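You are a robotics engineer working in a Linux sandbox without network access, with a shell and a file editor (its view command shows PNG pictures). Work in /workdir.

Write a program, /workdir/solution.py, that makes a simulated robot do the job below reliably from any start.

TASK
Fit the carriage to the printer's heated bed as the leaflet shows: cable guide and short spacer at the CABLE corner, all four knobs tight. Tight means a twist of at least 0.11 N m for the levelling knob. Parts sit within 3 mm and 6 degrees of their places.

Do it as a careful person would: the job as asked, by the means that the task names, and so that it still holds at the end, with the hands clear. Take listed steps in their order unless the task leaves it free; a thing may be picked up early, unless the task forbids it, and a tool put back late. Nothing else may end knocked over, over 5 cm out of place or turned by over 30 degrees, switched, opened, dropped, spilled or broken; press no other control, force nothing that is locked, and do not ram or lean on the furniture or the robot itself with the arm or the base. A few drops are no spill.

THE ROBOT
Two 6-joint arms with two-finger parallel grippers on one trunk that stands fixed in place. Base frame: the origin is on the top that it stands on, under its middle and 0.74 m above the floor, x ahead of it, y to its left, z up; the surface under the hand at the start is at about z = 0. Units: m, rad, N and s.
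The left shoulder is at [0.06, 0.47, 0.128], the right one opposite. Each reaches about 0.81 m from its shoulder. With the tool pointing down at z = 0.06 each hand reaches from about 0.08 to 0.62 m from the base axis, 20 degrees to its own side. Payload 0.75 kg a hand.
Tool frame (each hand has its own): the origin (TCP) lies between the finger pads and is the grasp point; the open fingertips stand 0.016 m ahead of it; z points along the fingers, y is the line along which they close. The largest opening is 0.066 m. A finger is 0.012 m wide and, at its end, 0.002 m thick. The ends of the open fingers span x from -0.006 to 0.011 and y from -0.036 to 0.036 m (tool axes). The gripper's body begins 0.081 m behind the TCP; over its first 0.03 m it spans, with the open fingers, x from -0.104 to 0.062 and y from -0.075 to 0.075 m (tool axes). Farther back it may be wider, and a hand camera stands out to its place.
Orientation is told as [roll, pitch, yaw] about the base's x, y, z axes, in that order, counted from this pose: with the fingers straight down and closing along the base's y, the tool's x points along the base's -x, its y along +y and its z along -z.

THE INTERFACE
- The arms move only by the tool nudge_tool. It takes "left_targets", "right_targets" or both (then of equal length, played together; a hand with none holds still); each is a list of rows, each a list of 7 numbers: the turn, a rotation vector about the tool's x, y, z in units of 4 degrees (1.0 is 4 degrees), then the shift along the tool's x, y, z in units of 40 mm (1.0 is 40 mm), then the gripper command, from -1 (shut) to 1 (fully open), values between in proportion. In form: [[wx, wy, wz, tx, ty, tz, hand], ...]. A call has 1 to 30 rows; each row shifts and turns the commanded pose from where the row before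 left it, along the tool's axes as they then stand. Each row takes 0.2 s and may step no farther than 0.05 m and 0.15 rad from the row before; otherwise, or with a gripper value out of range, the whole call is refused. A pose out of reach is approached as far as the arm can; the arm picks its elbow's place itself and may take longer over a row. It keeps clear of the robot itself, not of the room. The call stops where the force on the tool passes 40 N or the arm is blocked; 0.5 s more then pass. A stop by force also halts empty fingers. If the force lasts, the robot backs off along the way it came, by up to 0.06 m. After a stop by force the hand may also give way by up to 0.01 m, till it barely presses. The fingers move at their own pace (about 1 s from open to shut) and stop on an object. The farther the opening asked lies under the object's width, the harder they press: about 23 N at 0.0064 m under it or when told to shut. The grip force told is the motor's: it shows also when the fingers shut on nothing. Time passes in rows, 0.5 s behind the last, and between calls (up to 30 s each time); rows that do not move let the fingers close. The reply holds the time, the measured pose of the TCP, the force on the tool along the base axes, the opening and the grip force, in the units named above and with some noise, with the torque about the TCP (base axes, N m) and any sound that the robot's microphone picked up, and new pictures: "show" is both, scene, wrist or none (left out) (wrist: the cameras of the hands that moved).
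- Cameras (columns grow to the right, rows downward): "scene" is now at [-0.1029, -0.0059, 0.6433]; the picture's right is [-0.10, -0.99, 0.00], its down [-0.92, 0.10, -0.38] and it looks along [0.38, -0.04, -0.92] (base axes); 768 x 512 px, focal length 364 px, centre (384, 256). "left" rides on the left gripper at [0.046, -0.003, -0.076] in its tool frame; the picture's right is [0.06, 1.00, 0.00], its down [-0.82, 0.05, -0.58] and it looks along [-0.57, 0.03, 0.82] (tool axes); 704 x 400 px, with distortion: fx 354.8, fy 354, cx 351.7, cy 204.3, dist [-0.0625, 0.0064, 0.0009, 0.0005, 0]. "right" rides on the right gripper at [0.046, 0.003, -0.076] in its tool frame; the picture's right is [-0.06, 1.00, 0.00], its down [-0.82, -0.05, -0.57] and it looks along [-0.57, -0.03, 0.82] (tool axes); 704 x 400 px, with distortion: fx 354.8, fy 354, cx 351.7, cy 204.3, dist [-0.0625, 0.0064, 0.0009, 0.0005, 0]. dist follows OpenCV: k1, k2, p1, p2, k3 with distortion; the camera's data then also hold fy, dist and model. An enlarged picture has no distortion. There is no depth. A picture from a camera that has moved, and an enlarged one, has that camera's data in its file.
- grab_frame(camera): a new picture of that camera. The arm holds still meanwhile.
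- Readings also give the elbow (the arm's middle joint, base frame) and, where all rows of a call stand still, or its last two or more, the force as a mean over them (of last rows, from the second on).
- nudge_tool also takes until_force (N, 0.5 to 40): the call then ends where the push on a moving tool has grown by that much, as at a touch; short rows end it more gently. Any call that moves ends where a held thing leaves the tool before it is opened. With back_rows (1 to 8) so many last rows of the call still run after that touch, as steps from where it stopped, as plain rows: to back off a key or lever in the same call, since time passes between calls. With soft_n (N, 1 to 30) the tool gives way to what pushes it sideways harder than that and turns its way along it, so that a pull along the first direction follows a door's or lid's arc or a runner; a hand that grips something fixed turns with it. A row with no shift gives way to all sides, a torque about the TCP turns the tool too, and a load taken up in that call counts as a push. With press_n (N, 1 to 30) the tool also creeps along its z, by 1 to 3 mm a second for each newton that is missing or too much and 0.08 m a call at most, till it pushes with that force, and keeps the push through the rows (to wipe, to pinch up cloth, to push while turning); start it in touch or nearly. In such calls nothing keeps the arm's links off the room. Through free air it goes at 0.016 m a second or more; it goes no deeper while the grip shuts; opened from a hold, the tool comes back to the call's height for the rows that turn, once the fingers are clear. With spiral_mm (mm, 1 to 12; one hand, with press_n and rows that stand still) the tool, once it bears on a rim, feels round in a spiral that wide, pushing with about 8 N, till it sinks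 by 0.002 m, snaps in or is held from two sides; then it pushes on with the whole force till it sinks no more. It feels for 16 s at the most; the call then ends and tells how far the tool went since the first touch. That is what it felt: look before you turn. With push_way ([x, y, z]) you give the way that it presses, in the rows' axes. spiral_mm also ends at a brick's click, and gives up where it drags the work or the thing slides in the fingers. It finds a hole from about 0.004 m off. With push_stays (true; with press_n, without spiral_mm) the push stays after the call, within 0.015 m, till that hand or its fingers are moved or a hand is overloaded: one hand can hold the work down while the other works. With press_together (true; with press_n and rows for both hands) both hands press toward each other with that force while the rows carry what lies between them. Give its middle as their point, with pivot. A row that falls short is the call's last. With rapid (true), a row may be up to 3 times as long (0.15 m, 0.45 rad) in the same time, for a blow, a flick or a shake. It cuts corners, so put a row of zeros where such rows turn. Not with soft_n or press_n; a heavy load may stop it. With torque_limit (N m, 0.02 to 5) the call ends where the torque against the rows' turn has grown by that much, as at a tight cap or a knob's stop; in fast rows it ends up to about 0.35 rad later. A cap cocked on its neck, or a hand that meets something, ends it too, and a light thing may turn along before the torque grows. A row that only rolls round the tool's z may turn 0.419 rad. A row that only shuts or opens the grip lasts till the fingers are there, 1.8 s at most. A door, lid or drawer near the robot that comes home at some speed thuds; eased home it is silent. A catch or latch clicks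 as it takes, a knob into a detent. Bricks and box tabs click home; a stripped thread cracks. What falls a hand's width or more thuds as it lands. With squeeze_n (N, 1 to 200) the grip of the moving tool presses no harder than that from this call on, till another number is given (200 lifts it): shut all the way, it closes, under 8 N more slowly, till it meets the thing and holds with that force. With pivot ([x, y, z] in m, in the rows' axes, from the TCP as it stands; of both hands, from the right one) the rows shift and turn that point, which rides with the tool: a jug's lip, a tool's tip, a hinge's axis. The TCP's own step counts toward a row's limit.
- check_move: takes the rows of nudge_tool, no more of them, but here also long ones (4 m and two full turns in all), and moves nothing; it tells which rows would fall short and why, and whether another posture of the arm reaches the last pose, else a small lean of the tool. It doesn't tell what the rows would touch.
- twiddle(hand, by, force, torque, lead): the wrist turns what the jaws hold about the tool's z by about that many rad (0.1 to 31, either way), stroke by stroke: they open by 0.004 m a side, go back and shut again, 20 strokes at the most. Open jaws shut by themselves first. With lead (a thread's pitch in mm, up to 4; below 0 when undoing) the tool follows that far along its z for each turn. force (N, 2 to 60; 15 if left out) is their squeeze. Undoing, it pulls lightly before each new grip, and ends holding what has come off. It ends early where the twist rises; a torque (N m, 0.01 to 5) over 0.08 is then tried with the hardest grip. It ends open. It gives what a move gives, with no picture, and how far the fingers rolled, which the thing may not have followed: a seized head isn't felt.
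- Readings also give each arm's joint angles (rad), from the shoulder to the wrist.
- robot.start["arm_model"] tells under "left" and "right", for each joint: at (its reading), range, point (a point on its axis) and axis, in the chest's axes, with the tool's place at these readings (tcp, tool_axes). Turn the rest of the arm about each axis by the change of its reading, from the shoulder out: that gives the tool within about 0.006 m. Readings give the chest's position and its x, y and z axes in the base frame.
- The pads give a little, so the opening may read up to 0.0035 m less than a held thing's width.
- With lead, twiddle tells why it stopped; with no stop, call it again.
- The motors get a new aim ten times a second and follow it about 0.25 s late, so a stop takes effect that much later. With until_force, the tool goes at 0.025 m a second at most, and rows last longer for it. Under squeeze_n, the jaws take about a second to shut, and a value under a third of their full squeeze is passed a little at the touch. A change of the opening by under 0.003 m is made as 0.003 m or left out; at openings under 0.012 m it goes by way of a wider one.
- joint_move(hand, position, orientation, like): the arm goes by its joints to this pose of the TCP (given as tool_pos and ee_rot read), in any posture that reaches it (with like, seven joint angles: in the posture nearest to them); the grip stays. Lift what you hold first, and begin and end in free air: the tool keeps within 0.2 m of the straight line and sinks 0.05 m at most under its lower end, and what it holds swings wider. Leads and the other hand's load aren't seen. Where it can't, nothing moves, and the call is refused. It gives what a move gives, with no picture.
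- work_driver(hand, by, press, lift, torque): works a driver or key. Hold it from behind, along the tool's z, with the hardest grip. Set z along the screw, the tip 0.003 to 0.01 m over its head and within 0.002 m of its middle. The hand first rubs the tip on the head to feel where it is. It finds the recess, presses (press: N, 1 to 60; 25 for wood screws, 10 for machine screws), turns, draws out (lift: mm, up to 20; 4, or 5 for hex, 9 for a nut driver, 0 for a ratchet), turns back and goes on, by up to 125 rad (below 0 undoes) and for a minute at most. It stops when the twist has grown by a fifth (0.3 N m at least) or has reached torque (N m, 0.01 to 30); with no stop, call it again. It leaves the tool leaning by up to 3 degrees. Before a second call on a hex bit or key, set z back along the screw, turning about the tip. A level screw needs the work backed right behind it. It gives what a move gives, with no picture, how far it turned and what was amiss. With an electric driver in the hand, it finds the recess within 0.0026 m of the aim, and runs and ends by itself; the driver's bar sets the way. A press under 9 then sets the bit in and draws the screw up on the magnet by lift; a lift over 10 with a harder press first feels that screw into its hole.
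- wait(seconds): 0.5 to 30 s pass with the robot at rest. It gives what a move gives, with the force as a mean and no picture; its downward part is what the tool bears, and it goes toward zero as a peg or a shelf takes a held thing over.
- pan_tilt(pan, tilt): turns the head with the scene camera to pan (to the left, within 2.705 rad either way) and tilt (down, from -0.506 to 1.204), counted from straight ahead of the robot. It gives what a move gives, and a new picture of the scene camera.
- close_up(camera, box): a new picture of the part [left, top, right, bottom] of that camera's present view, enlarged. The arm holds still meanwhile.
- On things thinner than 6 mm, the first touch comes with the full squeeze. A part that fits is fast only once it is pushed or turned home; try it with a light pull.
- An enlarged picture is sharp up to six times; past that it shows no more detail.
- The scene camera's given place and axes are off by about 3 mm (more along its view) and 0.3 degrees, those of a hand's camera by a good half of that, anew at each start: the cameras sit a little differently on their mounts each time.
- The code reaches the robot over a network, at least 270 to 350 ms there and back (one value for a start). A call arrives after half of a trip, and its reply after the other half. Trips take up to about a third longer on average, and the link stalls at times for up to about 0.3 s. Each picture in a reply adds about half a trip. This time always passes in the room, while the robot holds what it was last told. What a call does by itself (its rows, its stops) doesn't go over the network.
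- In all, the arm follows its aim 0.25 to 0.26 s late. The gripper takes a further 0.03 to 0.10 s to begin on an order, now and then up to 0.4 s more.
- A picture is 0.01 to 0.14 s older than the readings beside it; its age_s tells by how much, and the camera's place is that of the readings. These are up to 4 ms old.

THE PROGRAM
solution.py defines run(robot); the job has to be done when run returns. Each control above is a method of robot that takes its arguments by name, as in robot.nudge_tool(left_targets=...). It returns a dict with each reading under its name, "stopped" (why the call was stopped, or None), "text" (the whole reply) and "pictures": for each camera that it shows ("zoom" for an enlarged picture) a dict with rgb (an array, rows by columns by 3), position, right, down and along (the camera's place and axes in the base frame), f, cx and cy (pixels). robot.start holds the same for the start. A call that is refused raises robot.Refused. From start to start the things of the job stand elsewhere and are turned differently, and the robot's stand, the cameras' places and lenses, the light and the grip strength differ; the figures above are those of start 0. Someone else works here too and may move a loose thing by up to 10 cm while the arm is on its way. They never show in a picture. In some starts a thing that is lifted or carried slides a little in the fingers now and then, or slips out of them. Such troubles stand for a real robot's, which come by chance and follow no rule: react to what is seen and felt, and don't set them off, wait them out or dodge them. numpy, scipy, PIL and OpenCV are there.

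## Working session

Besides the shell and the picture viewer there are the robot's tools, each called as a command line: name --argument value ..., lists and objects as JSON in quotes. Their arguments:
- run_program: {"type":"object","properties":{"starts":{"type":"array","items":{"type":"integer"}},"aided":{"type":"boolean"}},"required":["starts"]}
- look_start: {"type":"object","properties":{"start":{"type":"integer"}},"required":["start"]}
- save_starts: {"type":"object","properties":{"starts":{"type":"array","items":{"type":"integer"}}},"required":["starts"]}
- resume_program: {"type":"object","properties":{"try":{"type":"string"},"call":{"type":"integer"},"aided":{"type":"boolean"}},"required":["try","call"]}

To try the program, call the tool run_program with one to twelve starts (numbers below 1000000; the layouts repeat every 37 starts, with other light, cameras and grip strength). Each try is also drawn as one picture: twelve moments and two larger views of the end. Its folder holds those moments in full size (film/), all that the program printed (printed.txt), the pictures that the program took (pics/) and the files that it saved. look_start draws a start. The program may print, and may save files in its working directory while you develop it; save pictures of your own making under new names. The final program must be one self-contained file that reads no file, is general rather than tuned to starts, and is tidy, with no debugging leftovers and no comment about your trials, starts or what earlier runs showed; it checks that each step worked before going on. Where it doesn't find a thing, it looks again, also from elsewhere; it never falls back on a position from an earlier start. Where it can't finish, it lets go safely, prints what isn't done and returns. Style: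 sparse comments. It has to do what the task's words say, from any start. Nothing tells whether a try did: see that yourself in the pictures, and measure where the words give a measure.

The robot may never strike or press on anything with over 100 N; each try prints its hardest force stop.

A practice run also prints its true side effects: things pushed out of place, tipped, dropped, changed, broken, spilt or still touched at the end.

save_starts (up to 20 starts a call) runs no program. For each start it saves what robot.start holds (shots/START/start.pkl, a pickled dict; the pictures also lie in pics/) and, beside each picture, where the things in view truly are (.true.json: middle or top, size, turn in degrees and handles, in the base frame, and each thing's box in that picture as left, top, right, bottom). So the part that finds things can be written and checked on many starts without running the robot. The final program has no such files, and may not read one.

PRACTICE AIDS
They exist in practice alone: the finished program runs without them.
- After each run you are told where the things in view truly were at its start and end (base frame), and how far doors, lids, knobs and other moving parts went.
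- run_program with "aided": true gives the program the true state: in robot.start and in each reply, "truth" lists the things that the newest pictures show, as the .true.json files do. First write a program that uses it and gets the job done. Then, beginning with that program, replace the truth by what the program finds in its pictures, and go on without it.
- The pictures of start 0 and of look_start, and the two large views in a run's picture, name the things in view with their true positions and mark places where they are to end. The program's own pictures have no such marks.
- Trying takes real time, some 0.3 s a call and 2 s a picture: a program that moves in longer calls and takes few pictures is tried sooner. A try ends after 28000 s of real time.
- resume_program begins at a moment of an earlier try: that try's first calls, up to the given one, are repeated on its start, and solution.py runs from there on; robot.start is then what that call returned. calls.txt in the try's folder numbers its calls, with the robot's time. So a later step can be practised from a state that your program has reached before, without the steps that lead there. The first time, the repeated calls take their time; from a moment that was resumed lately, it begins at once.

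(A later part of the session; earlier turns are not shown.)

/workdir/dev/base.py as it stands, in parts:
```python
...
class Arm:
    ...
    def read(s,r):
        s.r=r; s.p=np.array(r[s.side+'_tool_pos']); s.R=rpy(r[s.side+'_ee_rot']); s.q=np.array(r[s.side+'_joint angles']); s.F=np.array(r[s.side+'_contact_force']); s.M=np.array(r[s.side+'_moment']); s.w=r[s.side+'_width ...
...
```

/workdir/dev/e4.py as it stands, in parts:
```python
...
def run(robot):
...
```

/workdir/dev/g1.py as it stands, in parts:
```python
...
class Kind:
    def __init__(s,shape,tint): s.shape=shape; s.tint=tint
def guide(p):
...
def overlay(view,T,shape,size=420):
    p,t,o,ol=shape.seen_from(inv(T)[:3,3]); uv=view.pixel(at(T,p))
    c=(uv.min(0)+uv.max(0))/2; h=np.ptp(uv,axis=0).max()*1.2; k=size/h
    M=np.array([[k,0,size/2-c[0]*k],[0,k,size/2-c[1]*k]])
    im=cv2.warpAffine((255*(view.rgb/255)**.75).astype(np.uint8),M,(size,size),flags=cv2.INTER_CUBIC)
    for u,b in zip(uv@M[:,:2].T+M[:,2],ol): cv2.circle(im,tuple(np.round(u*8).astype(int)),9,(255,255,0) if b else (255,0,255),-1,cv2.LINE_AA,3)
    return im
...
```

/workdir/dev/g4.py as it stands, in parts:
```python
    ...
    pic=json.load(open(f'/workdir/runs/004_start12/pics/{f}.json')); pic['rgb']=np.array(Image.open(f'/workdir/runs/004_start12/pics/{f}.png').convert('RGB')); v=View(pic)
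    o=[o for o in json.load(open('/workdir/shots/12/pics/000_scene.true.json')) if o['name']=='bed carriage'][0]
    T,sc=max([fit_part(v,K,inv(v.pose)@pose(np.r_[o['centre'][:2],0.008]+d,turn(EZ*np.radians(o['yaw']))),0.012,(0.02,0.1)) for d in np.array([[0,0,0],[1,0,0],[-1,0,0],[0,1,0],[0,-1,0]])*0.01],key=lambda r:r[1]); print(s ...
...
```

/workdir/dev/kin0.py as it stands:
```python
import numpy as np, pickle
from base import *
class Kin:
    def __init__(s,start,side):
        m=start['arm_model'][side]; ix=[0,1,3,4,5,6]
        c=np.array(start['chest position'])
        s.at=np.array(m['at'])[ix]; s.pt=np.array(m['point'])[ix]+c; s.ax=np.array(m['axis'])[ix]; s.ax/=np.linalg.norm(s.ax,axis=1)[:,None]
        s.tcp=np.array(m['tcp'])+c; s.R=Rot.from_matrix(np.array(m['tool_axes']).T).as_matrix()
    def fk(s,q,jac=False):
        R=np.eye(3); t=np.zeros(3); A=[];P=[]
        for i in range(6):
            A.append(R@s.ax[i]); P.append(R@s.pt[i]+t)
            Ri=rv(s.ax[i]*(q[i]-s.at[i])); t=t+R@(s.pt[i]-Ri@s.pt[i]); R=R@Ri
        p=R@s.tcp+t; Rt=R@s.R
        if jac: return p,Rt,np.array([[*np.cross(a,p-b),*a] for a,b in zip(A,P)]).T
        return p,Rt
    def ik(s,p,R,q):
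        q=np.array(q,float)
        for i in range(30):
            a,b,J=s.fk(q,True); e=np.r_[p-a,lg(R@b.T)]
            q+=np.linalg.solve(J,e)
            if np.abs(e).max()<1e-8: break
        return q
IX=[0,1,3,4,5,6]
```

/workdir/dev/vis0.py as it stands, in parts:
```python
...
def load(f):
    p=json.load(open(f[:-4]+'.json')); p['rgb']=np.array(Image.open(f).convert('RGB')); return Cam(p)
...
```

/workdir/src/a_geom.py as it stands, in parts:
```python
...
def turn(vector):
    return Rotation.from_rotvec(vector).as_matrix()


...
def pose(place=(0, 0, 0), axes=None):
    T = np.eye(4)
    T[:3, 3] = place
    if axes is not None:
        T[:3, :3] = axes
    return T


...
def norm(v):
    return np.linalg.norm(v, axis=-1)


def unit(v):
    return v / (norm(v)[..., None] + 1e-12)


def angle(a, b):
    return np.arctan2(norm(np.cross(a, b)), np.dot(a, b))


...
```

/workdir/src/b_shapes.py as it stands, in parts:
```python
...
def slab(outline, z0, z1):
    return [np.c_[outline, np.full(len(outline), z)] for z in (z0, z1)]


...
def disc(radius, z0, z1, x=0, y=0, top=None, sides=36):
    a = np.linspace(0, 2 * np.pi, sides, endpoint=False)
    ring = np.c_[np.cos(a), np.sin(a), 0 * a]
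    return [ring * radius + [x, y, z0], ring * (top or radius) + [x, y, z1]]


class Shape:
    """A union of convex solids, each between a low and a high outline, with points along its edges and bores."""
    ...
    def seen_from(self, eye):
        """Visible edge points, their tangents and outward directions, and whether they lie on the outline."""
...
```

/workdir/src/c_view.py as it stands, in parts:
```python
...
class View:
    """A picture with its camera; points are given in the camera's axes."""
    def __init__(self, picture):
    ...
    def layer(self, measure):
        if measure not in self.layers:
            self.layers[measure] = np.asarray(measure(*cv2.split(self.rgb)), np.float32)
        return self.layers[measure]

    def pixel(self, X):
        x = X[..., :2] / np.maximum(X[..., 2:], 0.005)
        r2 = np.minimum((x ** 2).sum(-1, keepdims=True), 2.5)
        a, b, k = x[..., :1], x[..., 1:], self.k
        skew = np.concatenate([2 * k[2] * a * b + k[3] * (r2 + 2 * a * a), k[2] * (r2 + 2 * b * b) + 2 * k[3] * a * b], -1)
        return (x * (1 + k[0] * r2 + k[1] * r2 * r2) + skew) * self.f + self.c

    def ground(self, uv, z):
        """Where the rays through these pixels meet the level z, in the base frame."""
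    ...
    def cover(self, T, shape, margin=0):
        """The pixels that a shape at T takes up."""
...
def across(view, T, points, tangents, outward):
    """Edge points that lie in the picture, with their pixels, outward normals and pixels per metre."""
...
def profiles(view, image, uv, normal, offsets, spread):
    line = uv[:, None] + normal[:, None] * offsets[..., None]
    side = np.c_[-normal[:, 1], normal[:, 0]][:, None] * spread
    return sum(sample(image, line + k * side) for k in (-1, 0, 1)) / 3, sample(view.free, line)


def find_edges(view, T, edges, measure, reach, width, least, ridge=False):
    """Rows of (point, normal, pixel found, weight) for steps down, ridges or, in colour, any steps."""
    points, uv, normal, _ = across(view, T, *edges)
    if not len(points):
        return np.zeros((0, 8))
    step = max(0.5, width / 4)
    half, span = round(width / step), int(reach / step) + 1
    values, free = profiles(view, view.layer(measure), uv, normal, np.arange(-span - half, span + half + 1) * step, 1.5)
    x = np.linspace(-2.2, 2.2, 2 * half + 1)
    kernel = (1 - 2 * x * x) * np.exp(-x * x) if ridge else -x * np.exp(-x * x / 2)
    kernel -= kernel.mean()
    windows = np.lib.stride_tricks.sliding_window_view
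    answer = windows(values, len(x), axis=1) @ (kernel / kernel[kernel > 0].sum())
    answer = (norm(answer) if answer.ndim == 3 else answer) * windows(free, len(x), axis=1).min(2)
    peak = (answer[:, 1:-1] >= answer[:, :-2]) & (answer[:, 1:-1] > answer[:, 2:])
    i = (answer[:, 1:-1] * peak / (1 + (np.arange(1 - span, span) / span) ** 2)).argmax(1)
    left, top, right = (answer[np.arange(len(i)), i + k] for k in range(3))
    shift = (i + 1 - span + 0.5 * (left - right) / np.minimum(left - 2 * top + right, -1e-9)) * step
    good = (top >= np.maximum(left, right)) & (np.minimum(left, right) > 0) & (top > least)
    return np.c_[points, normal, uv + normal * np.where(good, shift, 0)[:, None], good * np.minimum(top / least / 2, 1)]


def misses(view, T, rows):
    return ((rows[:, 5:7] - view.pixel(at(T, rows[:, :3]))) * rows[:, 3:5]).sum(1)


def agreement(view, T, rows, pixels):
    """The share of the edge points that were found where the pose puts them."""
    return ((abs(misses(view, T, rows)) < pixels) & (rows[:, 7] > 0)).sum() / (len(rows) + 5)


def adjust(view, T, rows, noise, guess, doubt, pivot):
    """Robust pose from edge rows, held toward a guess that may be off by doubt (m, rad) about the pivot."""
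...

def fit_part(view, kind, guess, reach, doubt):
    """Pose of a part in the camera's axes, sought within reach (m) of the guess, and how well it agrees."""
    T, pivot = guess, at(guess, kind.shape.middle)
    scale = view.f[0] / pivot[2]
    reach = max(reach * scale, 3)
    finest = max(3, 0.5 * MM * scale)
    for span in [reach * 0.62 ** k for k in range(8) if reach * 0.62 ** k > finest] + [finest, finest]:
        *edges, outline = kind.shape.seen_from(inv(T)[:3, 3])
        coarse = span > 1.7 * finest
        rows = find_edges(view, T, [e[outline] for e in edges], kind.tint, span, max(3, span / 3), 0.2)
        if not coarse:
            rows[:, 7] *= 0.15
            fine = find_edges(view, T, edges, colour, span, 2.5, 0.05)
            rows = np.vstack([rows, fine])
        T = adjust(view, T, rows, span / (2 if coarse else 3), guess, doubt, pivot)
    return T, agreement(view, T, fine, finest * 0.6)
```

View /tmp/m1.png

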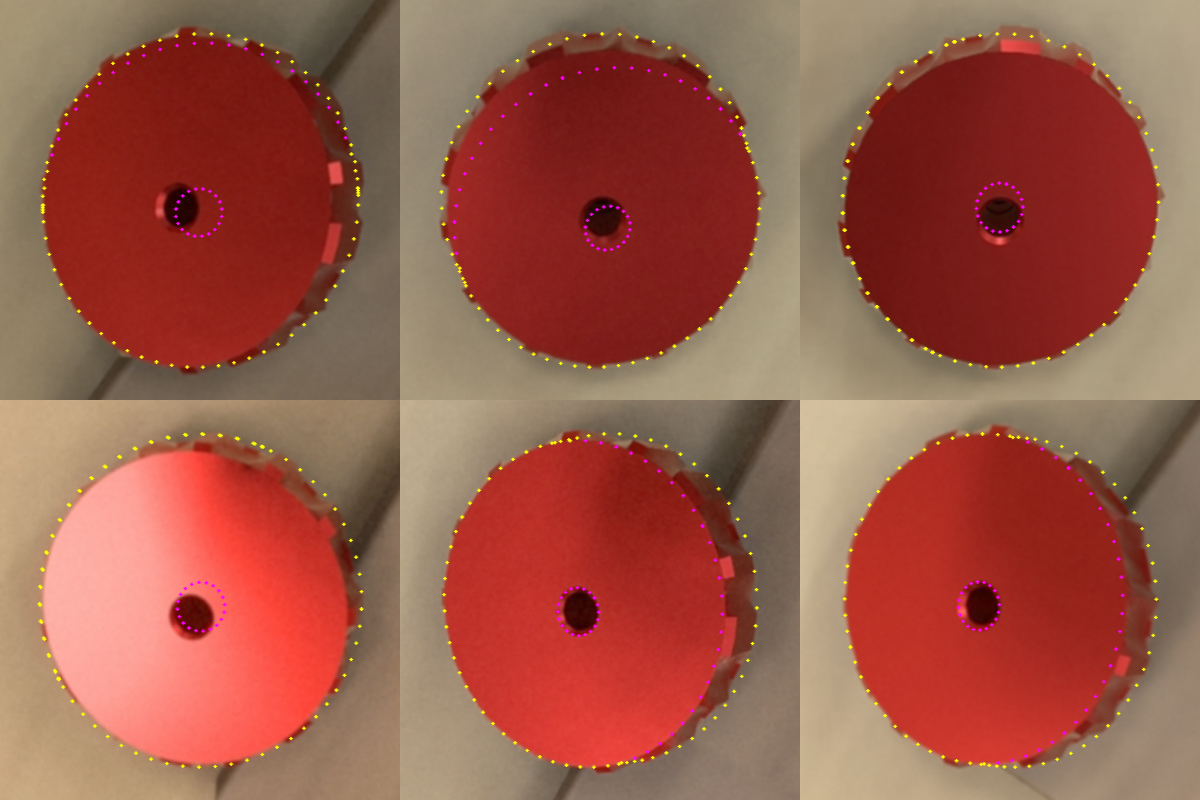

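View /tmp/m2.png

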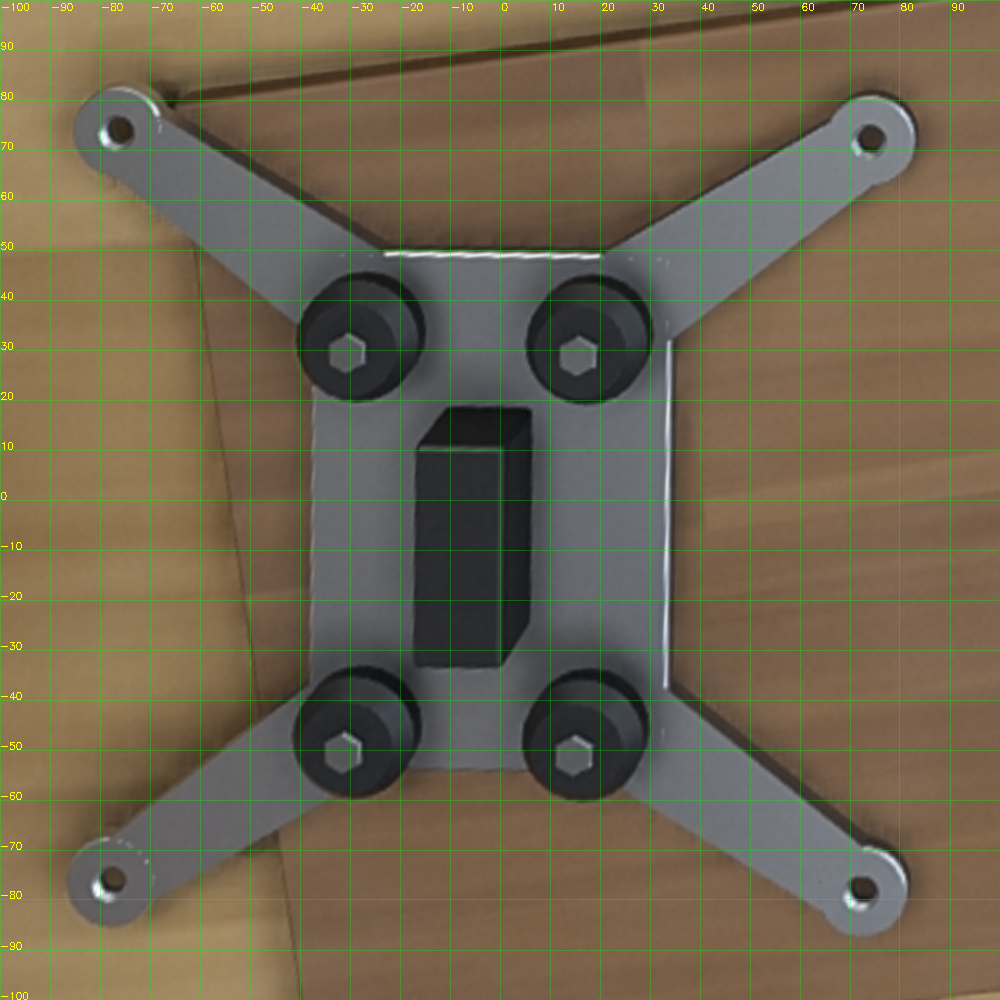

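```bash
cd /workdir; python3 - <<'E'
import re
s=open('src/c_view.py').read()
a=s.index('def find_edges'); b=s.index('def misses')
s=s[:a]+'''def find_edges(view, T, edges, measure, reach, width, least, ridge=False, innermost=False):
    """Rows of (point, normal, pixel found, weight) for steps down, ridges or, in colour, any steps."""
    points, uv, normal, _ = across(view, T, *edges)
    if not len(points):
        return np.zeros((0, 8))
    step = max(0.5, width / 4)
    half, span = round(width / step), int(reach / step) + 1
    values, free = profiles(view, view.layer(measure), uv, normal, np.arange(-span - half, span + half + 1) * step, 1.5)
    x = np.linspace(-2.2, 2.2, 2 * half + 1)
    kernel = (1 - 2 * x * x) * np.exp(-x * x) if ridge else -x * np.exp(-x * x / 2)
    kernel -= kernel.mean()
    windows = np.lib.stride_tricks.sliding_window_view
    answer = windows(values, len(x), axis=1) @ (kernel / kernel[kernel > 0].sum())
    answer = (norm(answer) if answer.ndim == 3 else answer) * windows(free, len(x), axis=1).min(2)
    peaks = answer[:, 1:-1] * (answer[:, 1:-1] >= answer[:, :-2]) * (answer[:, 1:-1] > answer[:, 2:])
    if innermost:
        i = (peaks > np.maximum(least, 0.3 * peaks.max(1, keepdims=True))).argmax(1)
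    else:
        i = (peaks / (1 + (np.arange(1 - span, span) / span) ** 2)).argmax(1)
    left, top, right = (answer[np.arange(len(i)), i + k] for k in range(3))
    shift = (i + 1 - span + 0.5 * (left - right) / np.minimum(left - 2 * top + right, -1e-9)) * step
    good = (top >= np.maximum(left, right)) & (np.minimum(left, right) > 0) & (top > least)
    return np.c_[points, normal, uv + normal * np.where(good, shift, 0)[:, None], good * np.minimum(top / least / 2, 1)]


'''+s[b:]
a=s.index('def fit_part')
s=s[:a]+'''def fit_part(view, kind, guess, reach, doubt):
    """Pose of a part in the camera's axes, sought within reach (m) of the guess, and how well it agrees."""
    T, pivot = guess, at(guess, kind.face.middle)
    scale = view.f[0] / pivot[2]
    finest = max(3, 0.5 * MM * scale)
    for span in [s for s in reach * scale * 0.62 ** np.arange(8) if s > finest] + [finest, finest]:
        *edges, outline = kind.face.seen_from(inv(T)[:3, 3])
        rim = [e[outline] for e in edges]
        coarse = span > 1.7 * finest
        if kind.face is kind.shape:
            rows = find_edges(view, T, rim, kind.tint, span, max(3, span / 3), 0.2)
        else:
            rows = find_edges(view, T, rim, colour, span, 2.5, 0.07, innermost=True)
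        if not coarse:
            rows[:, 7] *= 0.15 if kind.face is kind.shape else 1
            fine = find_edges(view, T, edges, colour, span, 2.5, 0.05)
            rows = np.vstack([rows, fine])
        T = adjust(view, T, rows, span / 3, guess, doubt, pivot)
    return T, agreement(view, T, fine, finest * 0.5)


def overlap(view, kind, T):
    """How well the part's colour fills its outline, and only that."""
    inside = view.cover(T, kind.shape)
    near = view.cover(T, kind.shape, round(4 * MM * view.f[0] / T[2, 3])) & (view.free > 0)
    tint = view.layer(kind.tint)[near]
    return tint[inside[near]].sum() / (np.maximum(tint, inside[near]).sum() + 1)

'''
open('src/c_view.py','w').write(s)
s=open('dev/g1.py').read().replace("def __init__(s,shape,tint): s.shape=shape; s.tint=tint","def __init__(s,shape,tint,face=None): s.shape=shape; s.tint=tint; s.face=face or shape")
open('dev/g1.py','w').write(s)
E
cd dev; cat > g3.py <<'E'
from dims import *
from g1 import overlay
tiles=[]
name='levelling knob'
K=Kind(Shape([disc(19.6,5.5,14,top=19),disc(8,0,6)]),reddish,Shape([disc(18.8,13.9,14,sides=48)],[(0,0,13.3,2.05),(0,0,14,2.8)],2.5))
for s in (0,1,2,7,8,11):
    L=pickle.load(open(f'/workdir/runs/006_start{s}/log.pkl','rb'))
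    kn=[o for t in L if t[0]=='scene' for o in t[4]['truth'] if o['name']==name]
    for t in L:
        if t[0]=='z'+name:
            pic=t[4]['pictures']['zoom']; v=View(pic)
            m=(v.layer(reddish)>0.7)
            n,lab,st,cen=cv2.connectedComponentsWithStats(m.astype(np.uint8))
            ok=[i for i in range(1,n) if st[i,4]>12000]
            i=min(ok,key=lambda i:norm(cen[i]-[352,198])); c=v.ground(cen[i],0.018); res=[]
            for w in [0*EX]+[turn(EZ*k*np.pi/2)@EX*0.4 for k in range(4)]:
                R=turn(w); T,sc=fit_part(v,K,inv(v.pose)@pose(c-R@[0,0,0.012],R),0.005,(0.02,0.4)); res.append((T,sc,overlap(v,K,T)))
            T,sc,_=max(res,key=lambda r:r[1]+2*r[2]); W=v.pose@T
            print(s,np.array([r[1] for r in res]),np.array([r[2] for r in res]),np.round([np.degrees(angle((v.pose@r[0])[:3,2],EZ)) for r in res]),W[:3,3]*1e3,round(np.degrees(angle(W[:3,2],EZ)),1),max(o['tilt'] for o in kn)); tiles.append(overlay(v,T,K.face,330))
Image.fromarray(np.vstack([np.hstack(tiles[i:i+3]) for i in (0,3)])).save('/tmp/m1.png')
E
python3 g3.py; sed -i "s/000_scene.true.json')) if/000_scene.true.json'))['things'] if/" g4.py; time python3 g4.py | tail -4
```

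```text
0 [0.609 0.817 0.591 0.609 0.833] [0.815 0.971 0.816 0.815 0.97 ] [29. 35. 29. 29. 35.] [136.696 271.336   5.625] 35.3 32
1 [0.805 0.777 0.804 0.611 0.821] [0.954 0.951 0.948 0.897 0.949] [ 1.  1.  1. 35.  1.] [ 69.225 328.516   3.429] 0.9 0
2 [0.823 0.796 0.823 0.602 0.804] [0.953 0.95  0.949 0.889 0.956] [ 3.  3.  2. 36.  3.] [ 57.738 203.791  -1.785] 2.6 0
7 [0.814 0.814 0.796 0.673 0.814] [0.891 0.894 0.894 0.815 0.894] [15. 15. 15. 38. 15.] [171.285 126.883   4.791] 14.9 11
8 [0.851 0.842 0.635 0.635 0.842] [0.973 0.974 0.813 0.811 0.973] [29. 29. 33. 33. 29.] [128.117 278.754   7.348] 28.6 27
11 [0.8   0.833 0.535 0.535 0.798] [0.969 0.969 0.823 0.823 0.971] [29. 29. 31. 31. 29.] [164.972 146.479  11.273] 29.2 30
0.5294117647058824
0 0.3488 [ 3.6 36.  52.  22.  35.   7.   9.  21.4 19.4 12.8 11.  12.6  9.6  2.5 23.6 40. ]
1 0.3404 [ 3.96 36.   52.   22.   35.    7.    9.   21.76 19.4  12.8  10.28 13.32  9.6   2.5  23.6  40.36]
2 0.3369 [ 3.96  36.    52.    21.784 35.     7.     9.    21.76  19.616 12.8   10.28  12.888  9.6    2.5   23.6   40.36 ]
real	0m26.996s
user	0m53.087s
sys	0m0.162s
```

View /tmp/m1.png

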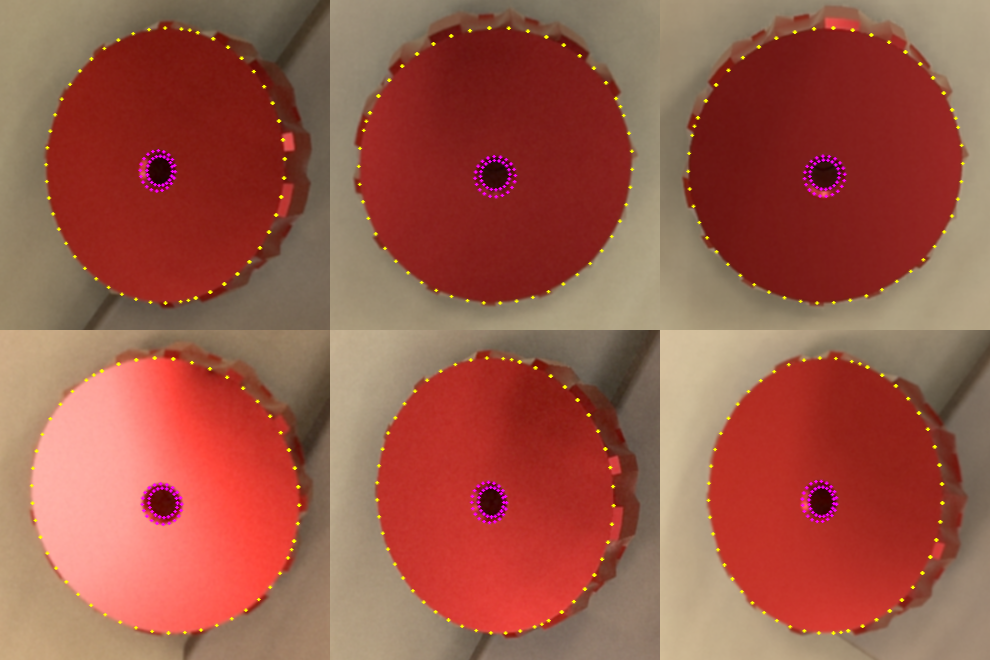

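View /tmp/m2.png

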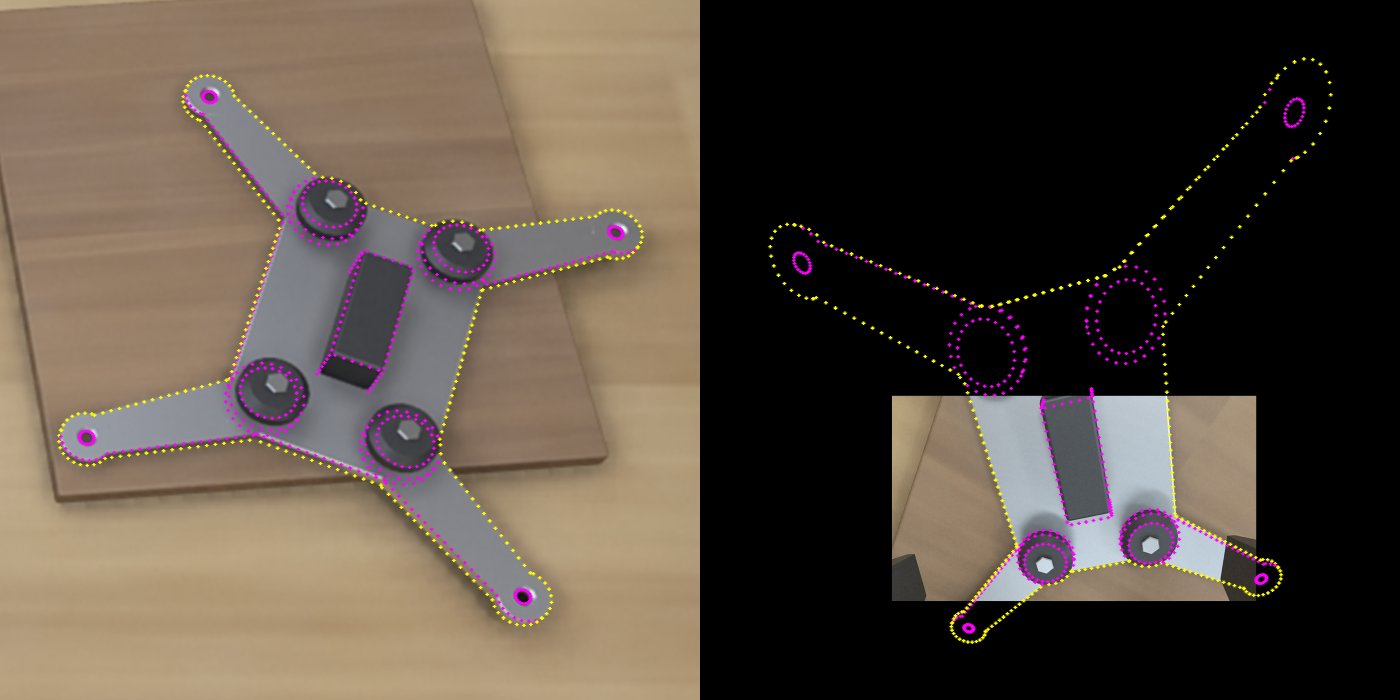

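```bash
cd /workdir; cat > /tmp/f.py <<'E'
import sys; sys.path.insert(0,'/workdir/dev')
from g1 import *
L=pickle.load(open('/workdir/runs/006_start0/log.pkl','rb'))
r=[t for t in L if t[0]=='park' and t[1]=='left'][0][4]
def toolof(r,s): return pose(r[s+'_tool_pos'],Rotation.from_euler('xyz',r[s+'_ee_rot']).as_matrix()@DOWN)
v=View(r['pictures']['left']); M=inv(toolof(r,'left'))@v.pose
def ray(uv):
    uv=np.array(uv,float); X=np.r_[(uv-v.c)/v.f,1]
    for _ in range(8): X[:2]+=(uv-v.pixel(X))/v.f
    return M[:3,:3]@X
# outlines by threshold, per width
pics=[(0.066,r)]+[(t[4]['left_width'],t[4]) for t in L if t[0]=='width']
o=M[:3,3]
for name,uv,y in [('A',(235.3,122.8),-1),('B',(239.3,154.5),-1),('in',(200,257),-1),('in2',(147,398),-1),('A',(467,137),1),('B',(459,167),1),('in',(490,268),1),('in2',(529,398),1)]:
    d=ray(uv); print(name,(o+d*(y*0.033-o[1])/d[1])*1e3)
a=cv2.resize(np.array(r['pictures']['left']['rgb']),None,fx=1,fy=1)
g=np.array(r['pictures']['left']['rgb']).astype(float).sum(2)
for c in (100,150,200,225,480,520,570,620):
    col=g[100:220,c]; print(c,100+np.argmax(col<250),end='; ')
print()
for rr in (180,220,260,300,398):
    row=g[rr]; print(rr,350-np.argmax(row[350::-1]<250),350+np.argmax(row[350:]<250),end='; ')
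print([p[0] for p in pics])
E
python3 /tmp/f.py; python3 - <<'E'
import sys; sys.path.insert(0,'/workdir/dev')
from kin0 import *
for s in (0,1,2,7,8,11):
    L=pickle.load(open(f'/workdir/runs/006_start{s}/log.pkl','rb')); K=Kin(L[0][4],'left')
    for m in 'CF':
        E=[]
        for t in L:
            if t[0]==m:
                q=np.array(t[4]['left_joint angles'])[IX]; E.append(K.ik(t[2],t[3],q)-q)
        E=np.array(E)[1:]*1e3; print(s,m,E.mean(0).round(1),E.std(0).round(1))
E
```

```text
A [  7.847 -33.     15.242]
B [ -1.9   -33.     15.227]
in [ -8.108 -33.    -20.904]
in2 [-12.432 -33.    -49.331]
A [ 5.746 33.    19.338]
B [-4.411 33.    19.451]
in [-11.423  33.    -16.984]
in2 [-16.506  33.    -45.332]
100 154; 150 142; 200 130; 225 124; 480 141; 520 155; 570 173; 620 191; 
180 228 463; 220 212 476; 260 196 488; 300 180 501; 398 346 389; [0.066, 0.046, 0.0211, 0.016]
0 C [ -2.3  -1.9   1.2  18.1  -3.8 -10.1] [2.3 1.5 3.5 2.1 2.9 2. ]
0 F [ -2.5  -6.7   4.9  17.9  -5.8 -11. ] [1.4 1.  2.7 2.7 2.5 2.1]
1 C [ 1.6 -1.8 10.5 11.4 -9.  -4.3] [2.4 1.6 4.2 2.1 2.6 2.9]
1 F [  2.6 -10.5   9.1  11.6  -4.   -2.7] [1.1 1.  2.  1.1 3.4 1.5]
2 C [ 0.2 -1.6  5.4 14.6 -5.6 -4.8] [1.4 1.  4.7 2.1 4.2 1.2]
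2 F [-2.2 -6.3  5.9 14.2 -5.9 -7.7] [1.4 0.8 3.  2.4 2.2 2.1]
7 C [ 0.2 -3.3  8.6 13.6 -7.5 -4.6] [1.1 1.5 3.2 2.  2.5 2. ]
7 F [-1.4 -6.4  2.9 14.6 -5.2 -4.8] [0.8 0.  1.8 2.4 1.7 1.8]
8 C [-0.4 -8.   5.7 18.7 -6.1 -8.9] [2.  0.5 3.4 2.5 2.9 2.7]
8 F [  0.8 -11.4   1.5  18.6  -3.5  -8.4] [1.5 1.  4.7 1.4 3.5 1.8]
11 C [ 1.7  1.2  7.3 13.2 -6.9 -2.2] [1.3 1.5 2.5 1.8 2.7 1.2]
11 F [-0.1 -5.1  4.7 14.2 -4.1 -5.1] [1.  0.6 3.5 2.3 3.  1.6]
```

```bash
cd /workdir; cat > src/d_models.py <<'E'

# ---------------------------------------------------------------- the things of the job

class Kind:
    """A kind of part: its shape, its colour, the face whose edges are fitted, and how it is gripped."""

    def __init__(self, name, shape, tint, width, grip, face=None, period=0):
        self.name, self.shape, self.tint, self.face = name, shape, tint, face or shape
        self.width, self.grip, self.period = width * MM, np.array(grip) * MM, period


def spacer_shape(height):
    return Shape([disc(7.8, 0.2, height - 0.2)], [(0, 0, height, 3.2), (0, 0, height - 0.8, 2.3)])


def carriage_shape():
    solids = [box(-36, 36, -52, 52, 0, 3.5), box(-9, 9, -21.8, 21.8, 2, 19.7)]
    for i, j in CORNERS:
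        arm = np.array([[22, 52], [36, 35], [78.7, 69], [71.3, 81]]) * [i, j]
        wheel = dict(x=23 * i, y=40 * j, sides=24)
        solids += [slab(arm[::i * j], 0, 3.5), disc(9, 0, 3.5, 75 * i, 75 * j, sides=24),
                   disc(12.4, 8.5, 11, **wheel), disc(12.4, 11, 14.5, top=8.5, **wheel)]
    return Shape(solids, [(75 * i, 75 * j, 2.7, 2.5) for i, j in CORNERS], 3)


CORNERS = [(-1, 1), (1, 1), (1, -1), (-1, -1)]  # in the bed's axes, the CABLE corner first
SCREWS = [np.array([i, j, 0]) * 0.075 for i, j in CORNERS]
BED_TOP, SCREW_TIP = 0.004, 0.038
STRIPE = 0.005335
BED = Shape([box(-100, 100, -100, 100, 0, 4)], step=50)
FITTINGS = Shape([box(-56, -30, 83, 102, 0, 14)] + [disc(3, 4, 39, 75 * i, 75 * j, sides=6) for i, j in CORNERS], step=50)
GUIDE = Kind("cable guide", Shape([disc(9, 0.1, 3.7), box(-8.9, 8.9, 5.1, 27, 0.1, 3.7), box(-8.9, 8.9, 25.7, 39.9, -3.9, 3.7),
                                   box(-8.9, -6.2, 14.2, 39.9, 3, 14.8), box(6.2, 8.9, 14.2, 39.9, 3, 14.8)], [(0, 0, 3.6, 2.3)]),
             teal, 18, (0, 21, 3), period=2 * np.pi)
SHORT = Kind("short spacer", spacer_shape(14), cool, 15.6, (0, 0, 3.5))
LONG = Kind("long spacer", spacer_shape(18), reddish, 15.6, (0, 0, 4.5))
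CARRIAGE = Kind("carriage", carriage_shape(), cool, 18, (0, 0, 7), period=np.pi)
KNOB = Kind("knob", Shape([disc(19.6, 5.5, 14, top=19), disc(8, 0, 6)]), reddish, 40, (0, 0, 4),
            Shape([disc(18.8, 13.9, 14, sides=48)], [(0, 0, 13.3, 2.05), (0, 0, 14, 2.8)], 2.5))


def on_bed(x, y, outward):
    outward = np.broadcast_to(outward, (len(x), 3))
    return np.c_[x, y, np.full(len(x), BED_TOP)], np.cross(EZ, outward), outward


def bed_rim():
    along = np.linspace(-0.098, 0.098, 80)
    sides = [[e @ turn(EZ * k * np.pi / 2) for e in on_bed(along, 0 * along + 0.1, EY)] for k in range(4)]
    return [np.vstack(e) for e in zip(*sides)]


def bed_stripes():
    x, y = (g.ravel() for g in np.meshgrid(-0.08765 + STRIPE * np.arange(34), np.linspace(-0.082, 0.082, 25)))
    plain = ~((abs(x) < 0.05) & (y < -0.052)) & ~((x < -0.045) & (y > 0.04))
    return on_bed(x[plain], y[plain], EX)


def bed_ring():
    out = disc(1, 0, 0, sides=40)[0]
    return on_bed(-0.0752 + 0.01545 * out[:, 0], 0.0752 + 0.01545 * out[:, 1], out)


RIM, STRIPES, RING = bed_rim(), bed_stripes(), bed_ring()


def blue(r, g, b):
    return (b - r) / (np.median(r + g + b) / 3 + 20)


def find_stripes(view, T):
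    points, uv, normal, scale = across(view, T, *STRIPES)
    period = scale * STRIPE
    if not len(points):
        return np.zeros((0, 8))
    s = np.linspace(-1, 1, 24, endpoint=False) + 1 / 24
    window = np.cos(s * np.pi / 2) ** 2 / 12
    values, free = profiles(view, view.layer(light), uv, normal, s * period[:, None], 3)
    values = values - (values @ window)[:, None] - np.outer(values @ (window * s), s) / (window @ s ** 2)
    wave = values @ (window * np.exp(2j * np.pi * s))
    purity = 2 * abs(wave) ** 2 / (values ** 2 @ window + 1e-9)
    found = uv + normal * (np.angle(wave) / (2 * np.pi) * period)[:, None]
    return np.c_[points, normal, found, purity * (purity > 0.5)][(free.min(1) > 0) & (period > 6)]


def fit_bed(view, guess, reach, doubt, pivot):
    """Pose of the bed in the camera's axes from its rim, stripes and ring, and how well it agrees."""
    T, free = guess, view.free
    scale = view.f[0] / abs(inv(T)[2, 3])
    finest = max(2.5, 0.7 * MM * scale)
    for span in [s for s in reach * scale * 0.6 ** np.arange(9) if s > 1.3 * finest] + [1.3 * finest, finest, finest]:
        coarse = span > 1.3 * finest
        view.free = free if span > 3 * finest else free & ~view.cover(T, FITTINGS, 2)
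        sets = [find_edges(view, T, RIM, cool if coarse else blue, span, max(3, span / 4), 0.2 if coarse else 0.08)]
        if not coarse:
            sets += [find_stripes(view, T) * ([1] * 7 + [0.5]),
                     find_edges(view, T, RING, light, span, max(3, 2.2 * MM * scale), 0.15, ridge=True)]
        T = adjust(view, T, np.vstack(sets), span / (2.5 if coarse else 4), guess, doubt, pivot)
    view.free = free
    return T, [agreement(view, T, rows, finest * 0.5) for rows in sets]


# ---------------------------------------------------------------- the fingers in a hand's camera

TIP = 0.016  # how far the fingertips stand ahead of the TCP


def finger_outline():
    corners = np.array([[11.5, 46.3, -9], [6.8, 33.6, 16.3], [6.8, 33, 16.3], [-3, 33, 16.3], [-9.6, 33, -20]]) * MM
    runs = [(np.linspace(a, b, 12)[1:-1], unit(b - a), out)
            for a, b, out in zip(corners[[0, 2, 3]], corners[[1, 3, 4]], [EX, EZ, -EX])]
    half = [np.vstack([np.broadcast_to(run[k], (10, 3)) for run in runs]) for k in range(3)]
    return [np.vstack([e, e * [1, -1, 1]]) for e in half]


def dark(r, g, b):
    return -np.sqrt(r + g + b) / 10


def fit_mount(view, mount):
    """Where the camera sits on the open hand, from the outline of the fingertips."""
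    T = guess = inv(mount)
    for span in (18, 12, 7, 4, 3, 3):
        rows = find_edges(view, T, finger_outline(), dark, span, 3, 0.1)
        T = adjust(view, T, rows, span / 3, guess, (0.003, 0.002), np.zeros(3))
    return inv(T), agreement(view, T, rows, 1)


def hide_fingers(view, mount, width):
    outline = np.array([[9, -0.6, 18.5], [-5, -0.6, 18.5], [-22, -0.6, -55], [-22, 90, -55], [19.5, 90, -40],
                        [19.5, 24, -40], [9, 3, 18.5]]) * MM + EY * width / 2
    for side in (1, -1):
        dense = np.vstack([np.linspace(a, b, 8) for a, b in zip(outline, np.roll(outline, -1, 0))]) * [1, side, 1]
        cv2.fillPoly(view.free, [np.round(view.pixel(at(inv(mount), dense))).astype(np.int32)], 0)

E
cat > dev/lib.py <<'E'
import os
os.environ['OPENBLAS_NUM_THREADS']='1'
import sys,pickle,glob,json,time
exec(''.join(open(f).read() for f in sorted(glob.glob('/workdir/src/[a-y]_*.py'))))
from PIL import Image
np.set_printoptions(precision=3,suppress=True,linewidth=200)
def toolof(r,s): return pose(r[s+'_tool_pos'],Rotation.from_euler('xyz',r[s+'_ee_rot']).as_matrix()@DOWN)
def loadpic(f):
    p=json.load(open(f[:-4]+'.json')); p['rgb']=np.array(Image.open(f).convert('RGB')); return p
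def dots(im,uv,c,r=9):
    for u in uv: cv2.circle(im,tuple(np.round(np.clip(u,-1e4,1e4)*8).astype(int)),r,c,-1,cv2.LINE_AA,3)
def overlay(view,T,shape,size=420):
    p,t,o,ol=shape.seen_from(inv(T)[:3,3]); uv=view.pixel(at(T,p))
    c=(uv.min(0)+uv.max(0))/2; h=np.ptp(uv,axis=0).max()*1.2; k=size/h
    M=np.array([[k,0,size/2-c[0]*k],[0,k,size/2-c[1]*k]])
    im=cv2.warpAffine((255*(view.rgb/255)**.75).astype(np.uint8),M,(size,size),flags=cv2.INTER_CUBIC)
    uv=uv@M[:,:2].T+M[:,2]; dots(im,uv[ol],(255,255,0)); dots(im,uv[~ol],(255,0,255))
    return im
def sheet(tiles,cols,f='/tmp/m1.png'):
    h=max(t.shape[0] for t in tiles); w=max(t.shape[1] for t in tiles)
    W=np.zeros((h*((len(tiles)+cols-1)//cols),w*cols,3),np.uint8)
    for k,t in enumerate(tiles): W[k//cols*h:k//cols*h+t.shape[0],k%cols*w:k%cols*w+t.shape[1]]=t
    Image.fromarray(W).save(f)
E
cat > /tmp/f.py <<'E'
import sys; sys.path.insert(0,'/workdir/dev')
from lib import *
D=[];tiles=[]
for s in range(20):
    st=pickle.load(open(f'/workdir/shots/{s}/start.pkl','rb'))
    for side in('left','right'):
        v=View(st['pictures'][side]); M=inv(toolof(st,side))@v.pose; M2,sc=fit_mount(v,M); D.append(np.r_[(M2-M)[:3,3]*1e3,sc,M2[:3,3]*1e3])
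D=np.array(D); ok=D[:,3]>0.5; print(D[:,3].round(2)); print(D[ok].mean(0),D[ok].std(0))
L=pickle.load(open('/workdir/runs/006_start0/log.pkl','rb'))
r=[t for t in L if t[0]=='park' and t[1]=='left'][0][4]; v=View(r['pictures']['left']); M,sc=fit_mount(v,inv(toolof(r,'left'))@v.pose); print(sc)
for w,r in [(0.066,r)]+[(t[4]['left_width'],t[4]) for t in L if t[0]=='width']:
    v=View(r['pictures']['left']); hide_fingers(v,M,w); im=v.rgb.astype(np.uint8); im[v.free==0,1]+=50
    if w>0.06: dots(im,v.pixel(at(inv(M),finger_outline()[0])),(255,0,0))
    tiles.append(im)
sheet(tiles,2)
E
python3 /tmp/f.py
```

```text
[0.91 0.86 0.92 0.92 0.92 0.89 0.92 0.92 0.92 0.88 0.92 0.91 0.89 0.92 0.92 0.92 0.92 0.88 0.92 0.89 0.92 0.92 0.35 0.91 0.92 0.89 0.91 0.92 0.92 0.88 0.92 0.91 0.92 0.88 0.92 0.92 0.92 0.92 0.91
 0.88]
[ -1.574   0.047   0.378   0.91   44.811   0.038 -75.843] [1.658 1.283 1.96  0.018 1.595 2.77  1.915]
0.9230769230769231
```

View /tmp/m1.png

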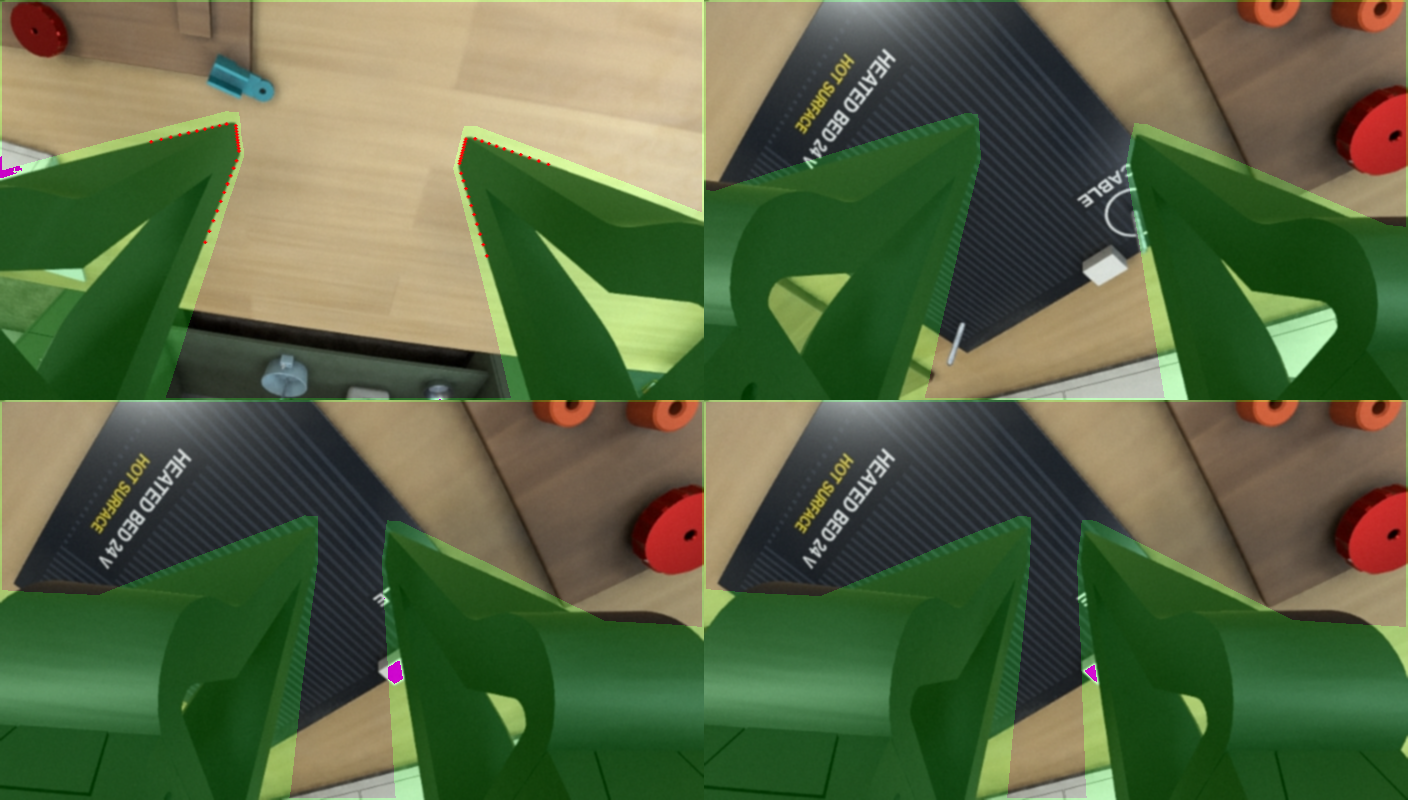

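```bash
cd /workdir; sed -i 's/\[\[11.5, 46.3, -9\], \[6.8, 33.6, 16.3\], \[6.8, 33, 16.3\], \[-3, 33, 16.3\], \[-9.6, 33, -20\]\]/[[12.7, 46.3, -9.3], [8, 33.6, 16], [8, 33, 16], [-1.8, 33, 16], [-8.4, 33, -20.3]]/; s/\[\[9, -0.6, 18.5\], \[-5, -0.6, 18.5\], \[-22, -0.6, -55\], \[-22, 90, -55\], \[19.5, 90, -40\],/[[10, -0.5, 17.5], [-4, -0.5, 17.5], [-20, -0.5, -55], [-20, 90, -55], [23, 90, -40],/; s/\[19.5, 24, -40\], \[9, 3, 18.5\]/[21.5, 24, -40], [10, 2, 17.5]/' src/d_models.py
cat > /tmp/f.py <<'E'
import sys; sys.path.insert(0,'/workdir/dev')
from lib import *
tiles=[]
for s,side in [(5,'right'),(9,'right'),(16,'right'),(8,'right'),(5,'left'),(10,'left')]:
    st=pickle.load(open(f'/workdir/shots/{s}/start.pkl','rb')); v=View(st['pictures']['scene']); T=inv(v.pose)@toolof(st,side)
    c=v.pixel(at(T,[-0.02,0,-0.08])); k=2.2; M=np.array([[k,0,250-c[0]*k],[0,k,250-c[1]*k]])
    im=cv2.warpAffine((255*(np.array(st['pictures']['scene']['rgb'])/255)**.5).astype(np.uint8),M,(500,500),flags=cv2.INTER_CUBIC)
    for z in(-0.081,-0.111):
        P=np.array([[-.104,-.075,z],[.062,-.075,z],[.062,.075,z],[-.104,.075,z]]); uv=v.pixel(at(T,P))@M[:,:2].T+M[:,2]
        cv2.polylines(im,[uv.astype(np.int32)],True,(255,0,0) if z>-.1 else (0,255,0),1,cv2.LINE_AA)
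    dots(im,v.pixel(at(T,[[0,0,0],[.046,0,-.076]]))@M[:,:2].T+M[:,2],(255,255,0),24)
    tiles.append(im)
sheet(tiles,3)
E
python3 /tmp/f.py
```

```text
(no output)
```

View /tmp/m1.png

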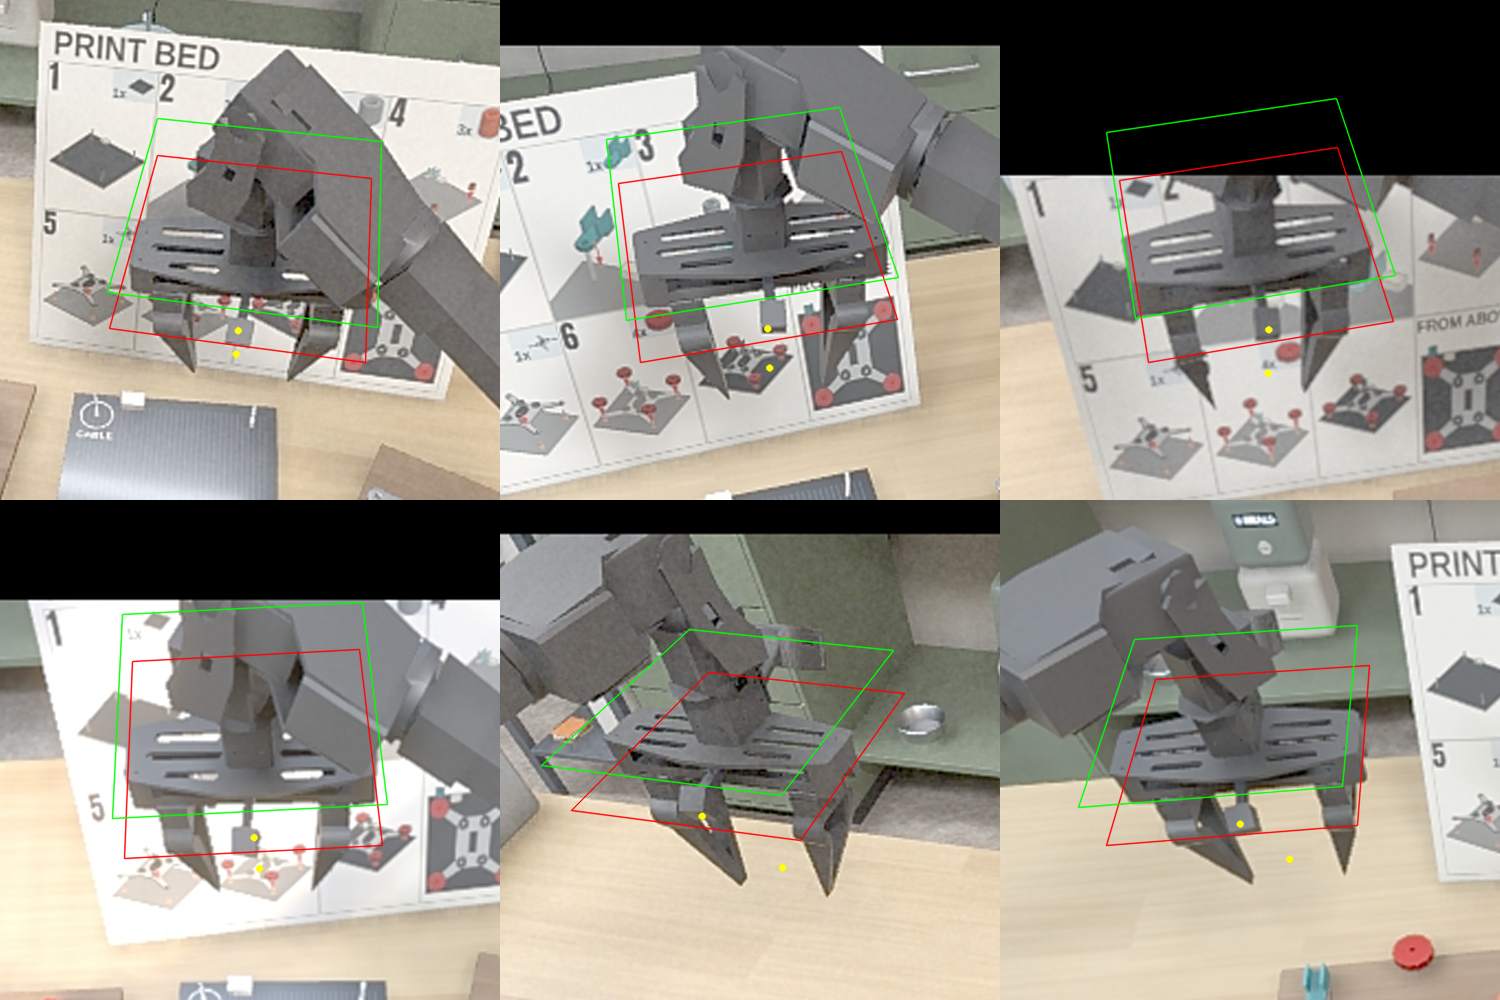

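```bash
cd /workdir; python3 - <<'E'
import pickle,glob,re,collections
C=collections.Counter(); ex={}
for f in glob.glob('runs/00[56]*/log.pkl'):
    for t in pickle.load(open(f,'rb')):
        r=t[4]
        for l in r['text'].split('\n'):
            if re.match(r'(left_|right_|time_s|chest|head pan)',l): continue
            k=re.sub(r'[-\d.]+','#',l)[:90]; C[k]+=1; ex[k]=(l[:420],r['stopped'],[k for k in r if not re.match('left_|right_|time_s|chest|head|text|stopped|pictures|truth',k)])
for k,n in C.most_common(): print(n,ex[k])
E
head -12 runs/006_start0/calls.txt | cut -c1-200
```

```text
1050 ("left joints allow a turn about the tool's z of: [2.967, -2.967]", None, ["left joints allow a turn about the tool's z of"])
102 ("right joints allow a turn about the tool's z of: [2.967, -2.967]", None, ["right joints allow a turn about the tool's z of"])
72 ('3.66 times; it has an f, cx and cy of its own', None, ['3.66 times; it has an f, cx and cy of its own'])
1 1.5 s nudge_tool
2 3.5 s nudge_tool
3 5.1 s pan_tilt
4 5.7 s close_up
5 6.2 s close_up
6 6.7 s close_up
7 7.2 s close_up
8 7.7 s close_up
9 9.8 s nudge_tool
10 11.0 s nudge_tool
11 11.6 s close_up
12 15.4 s nudge_tool
```

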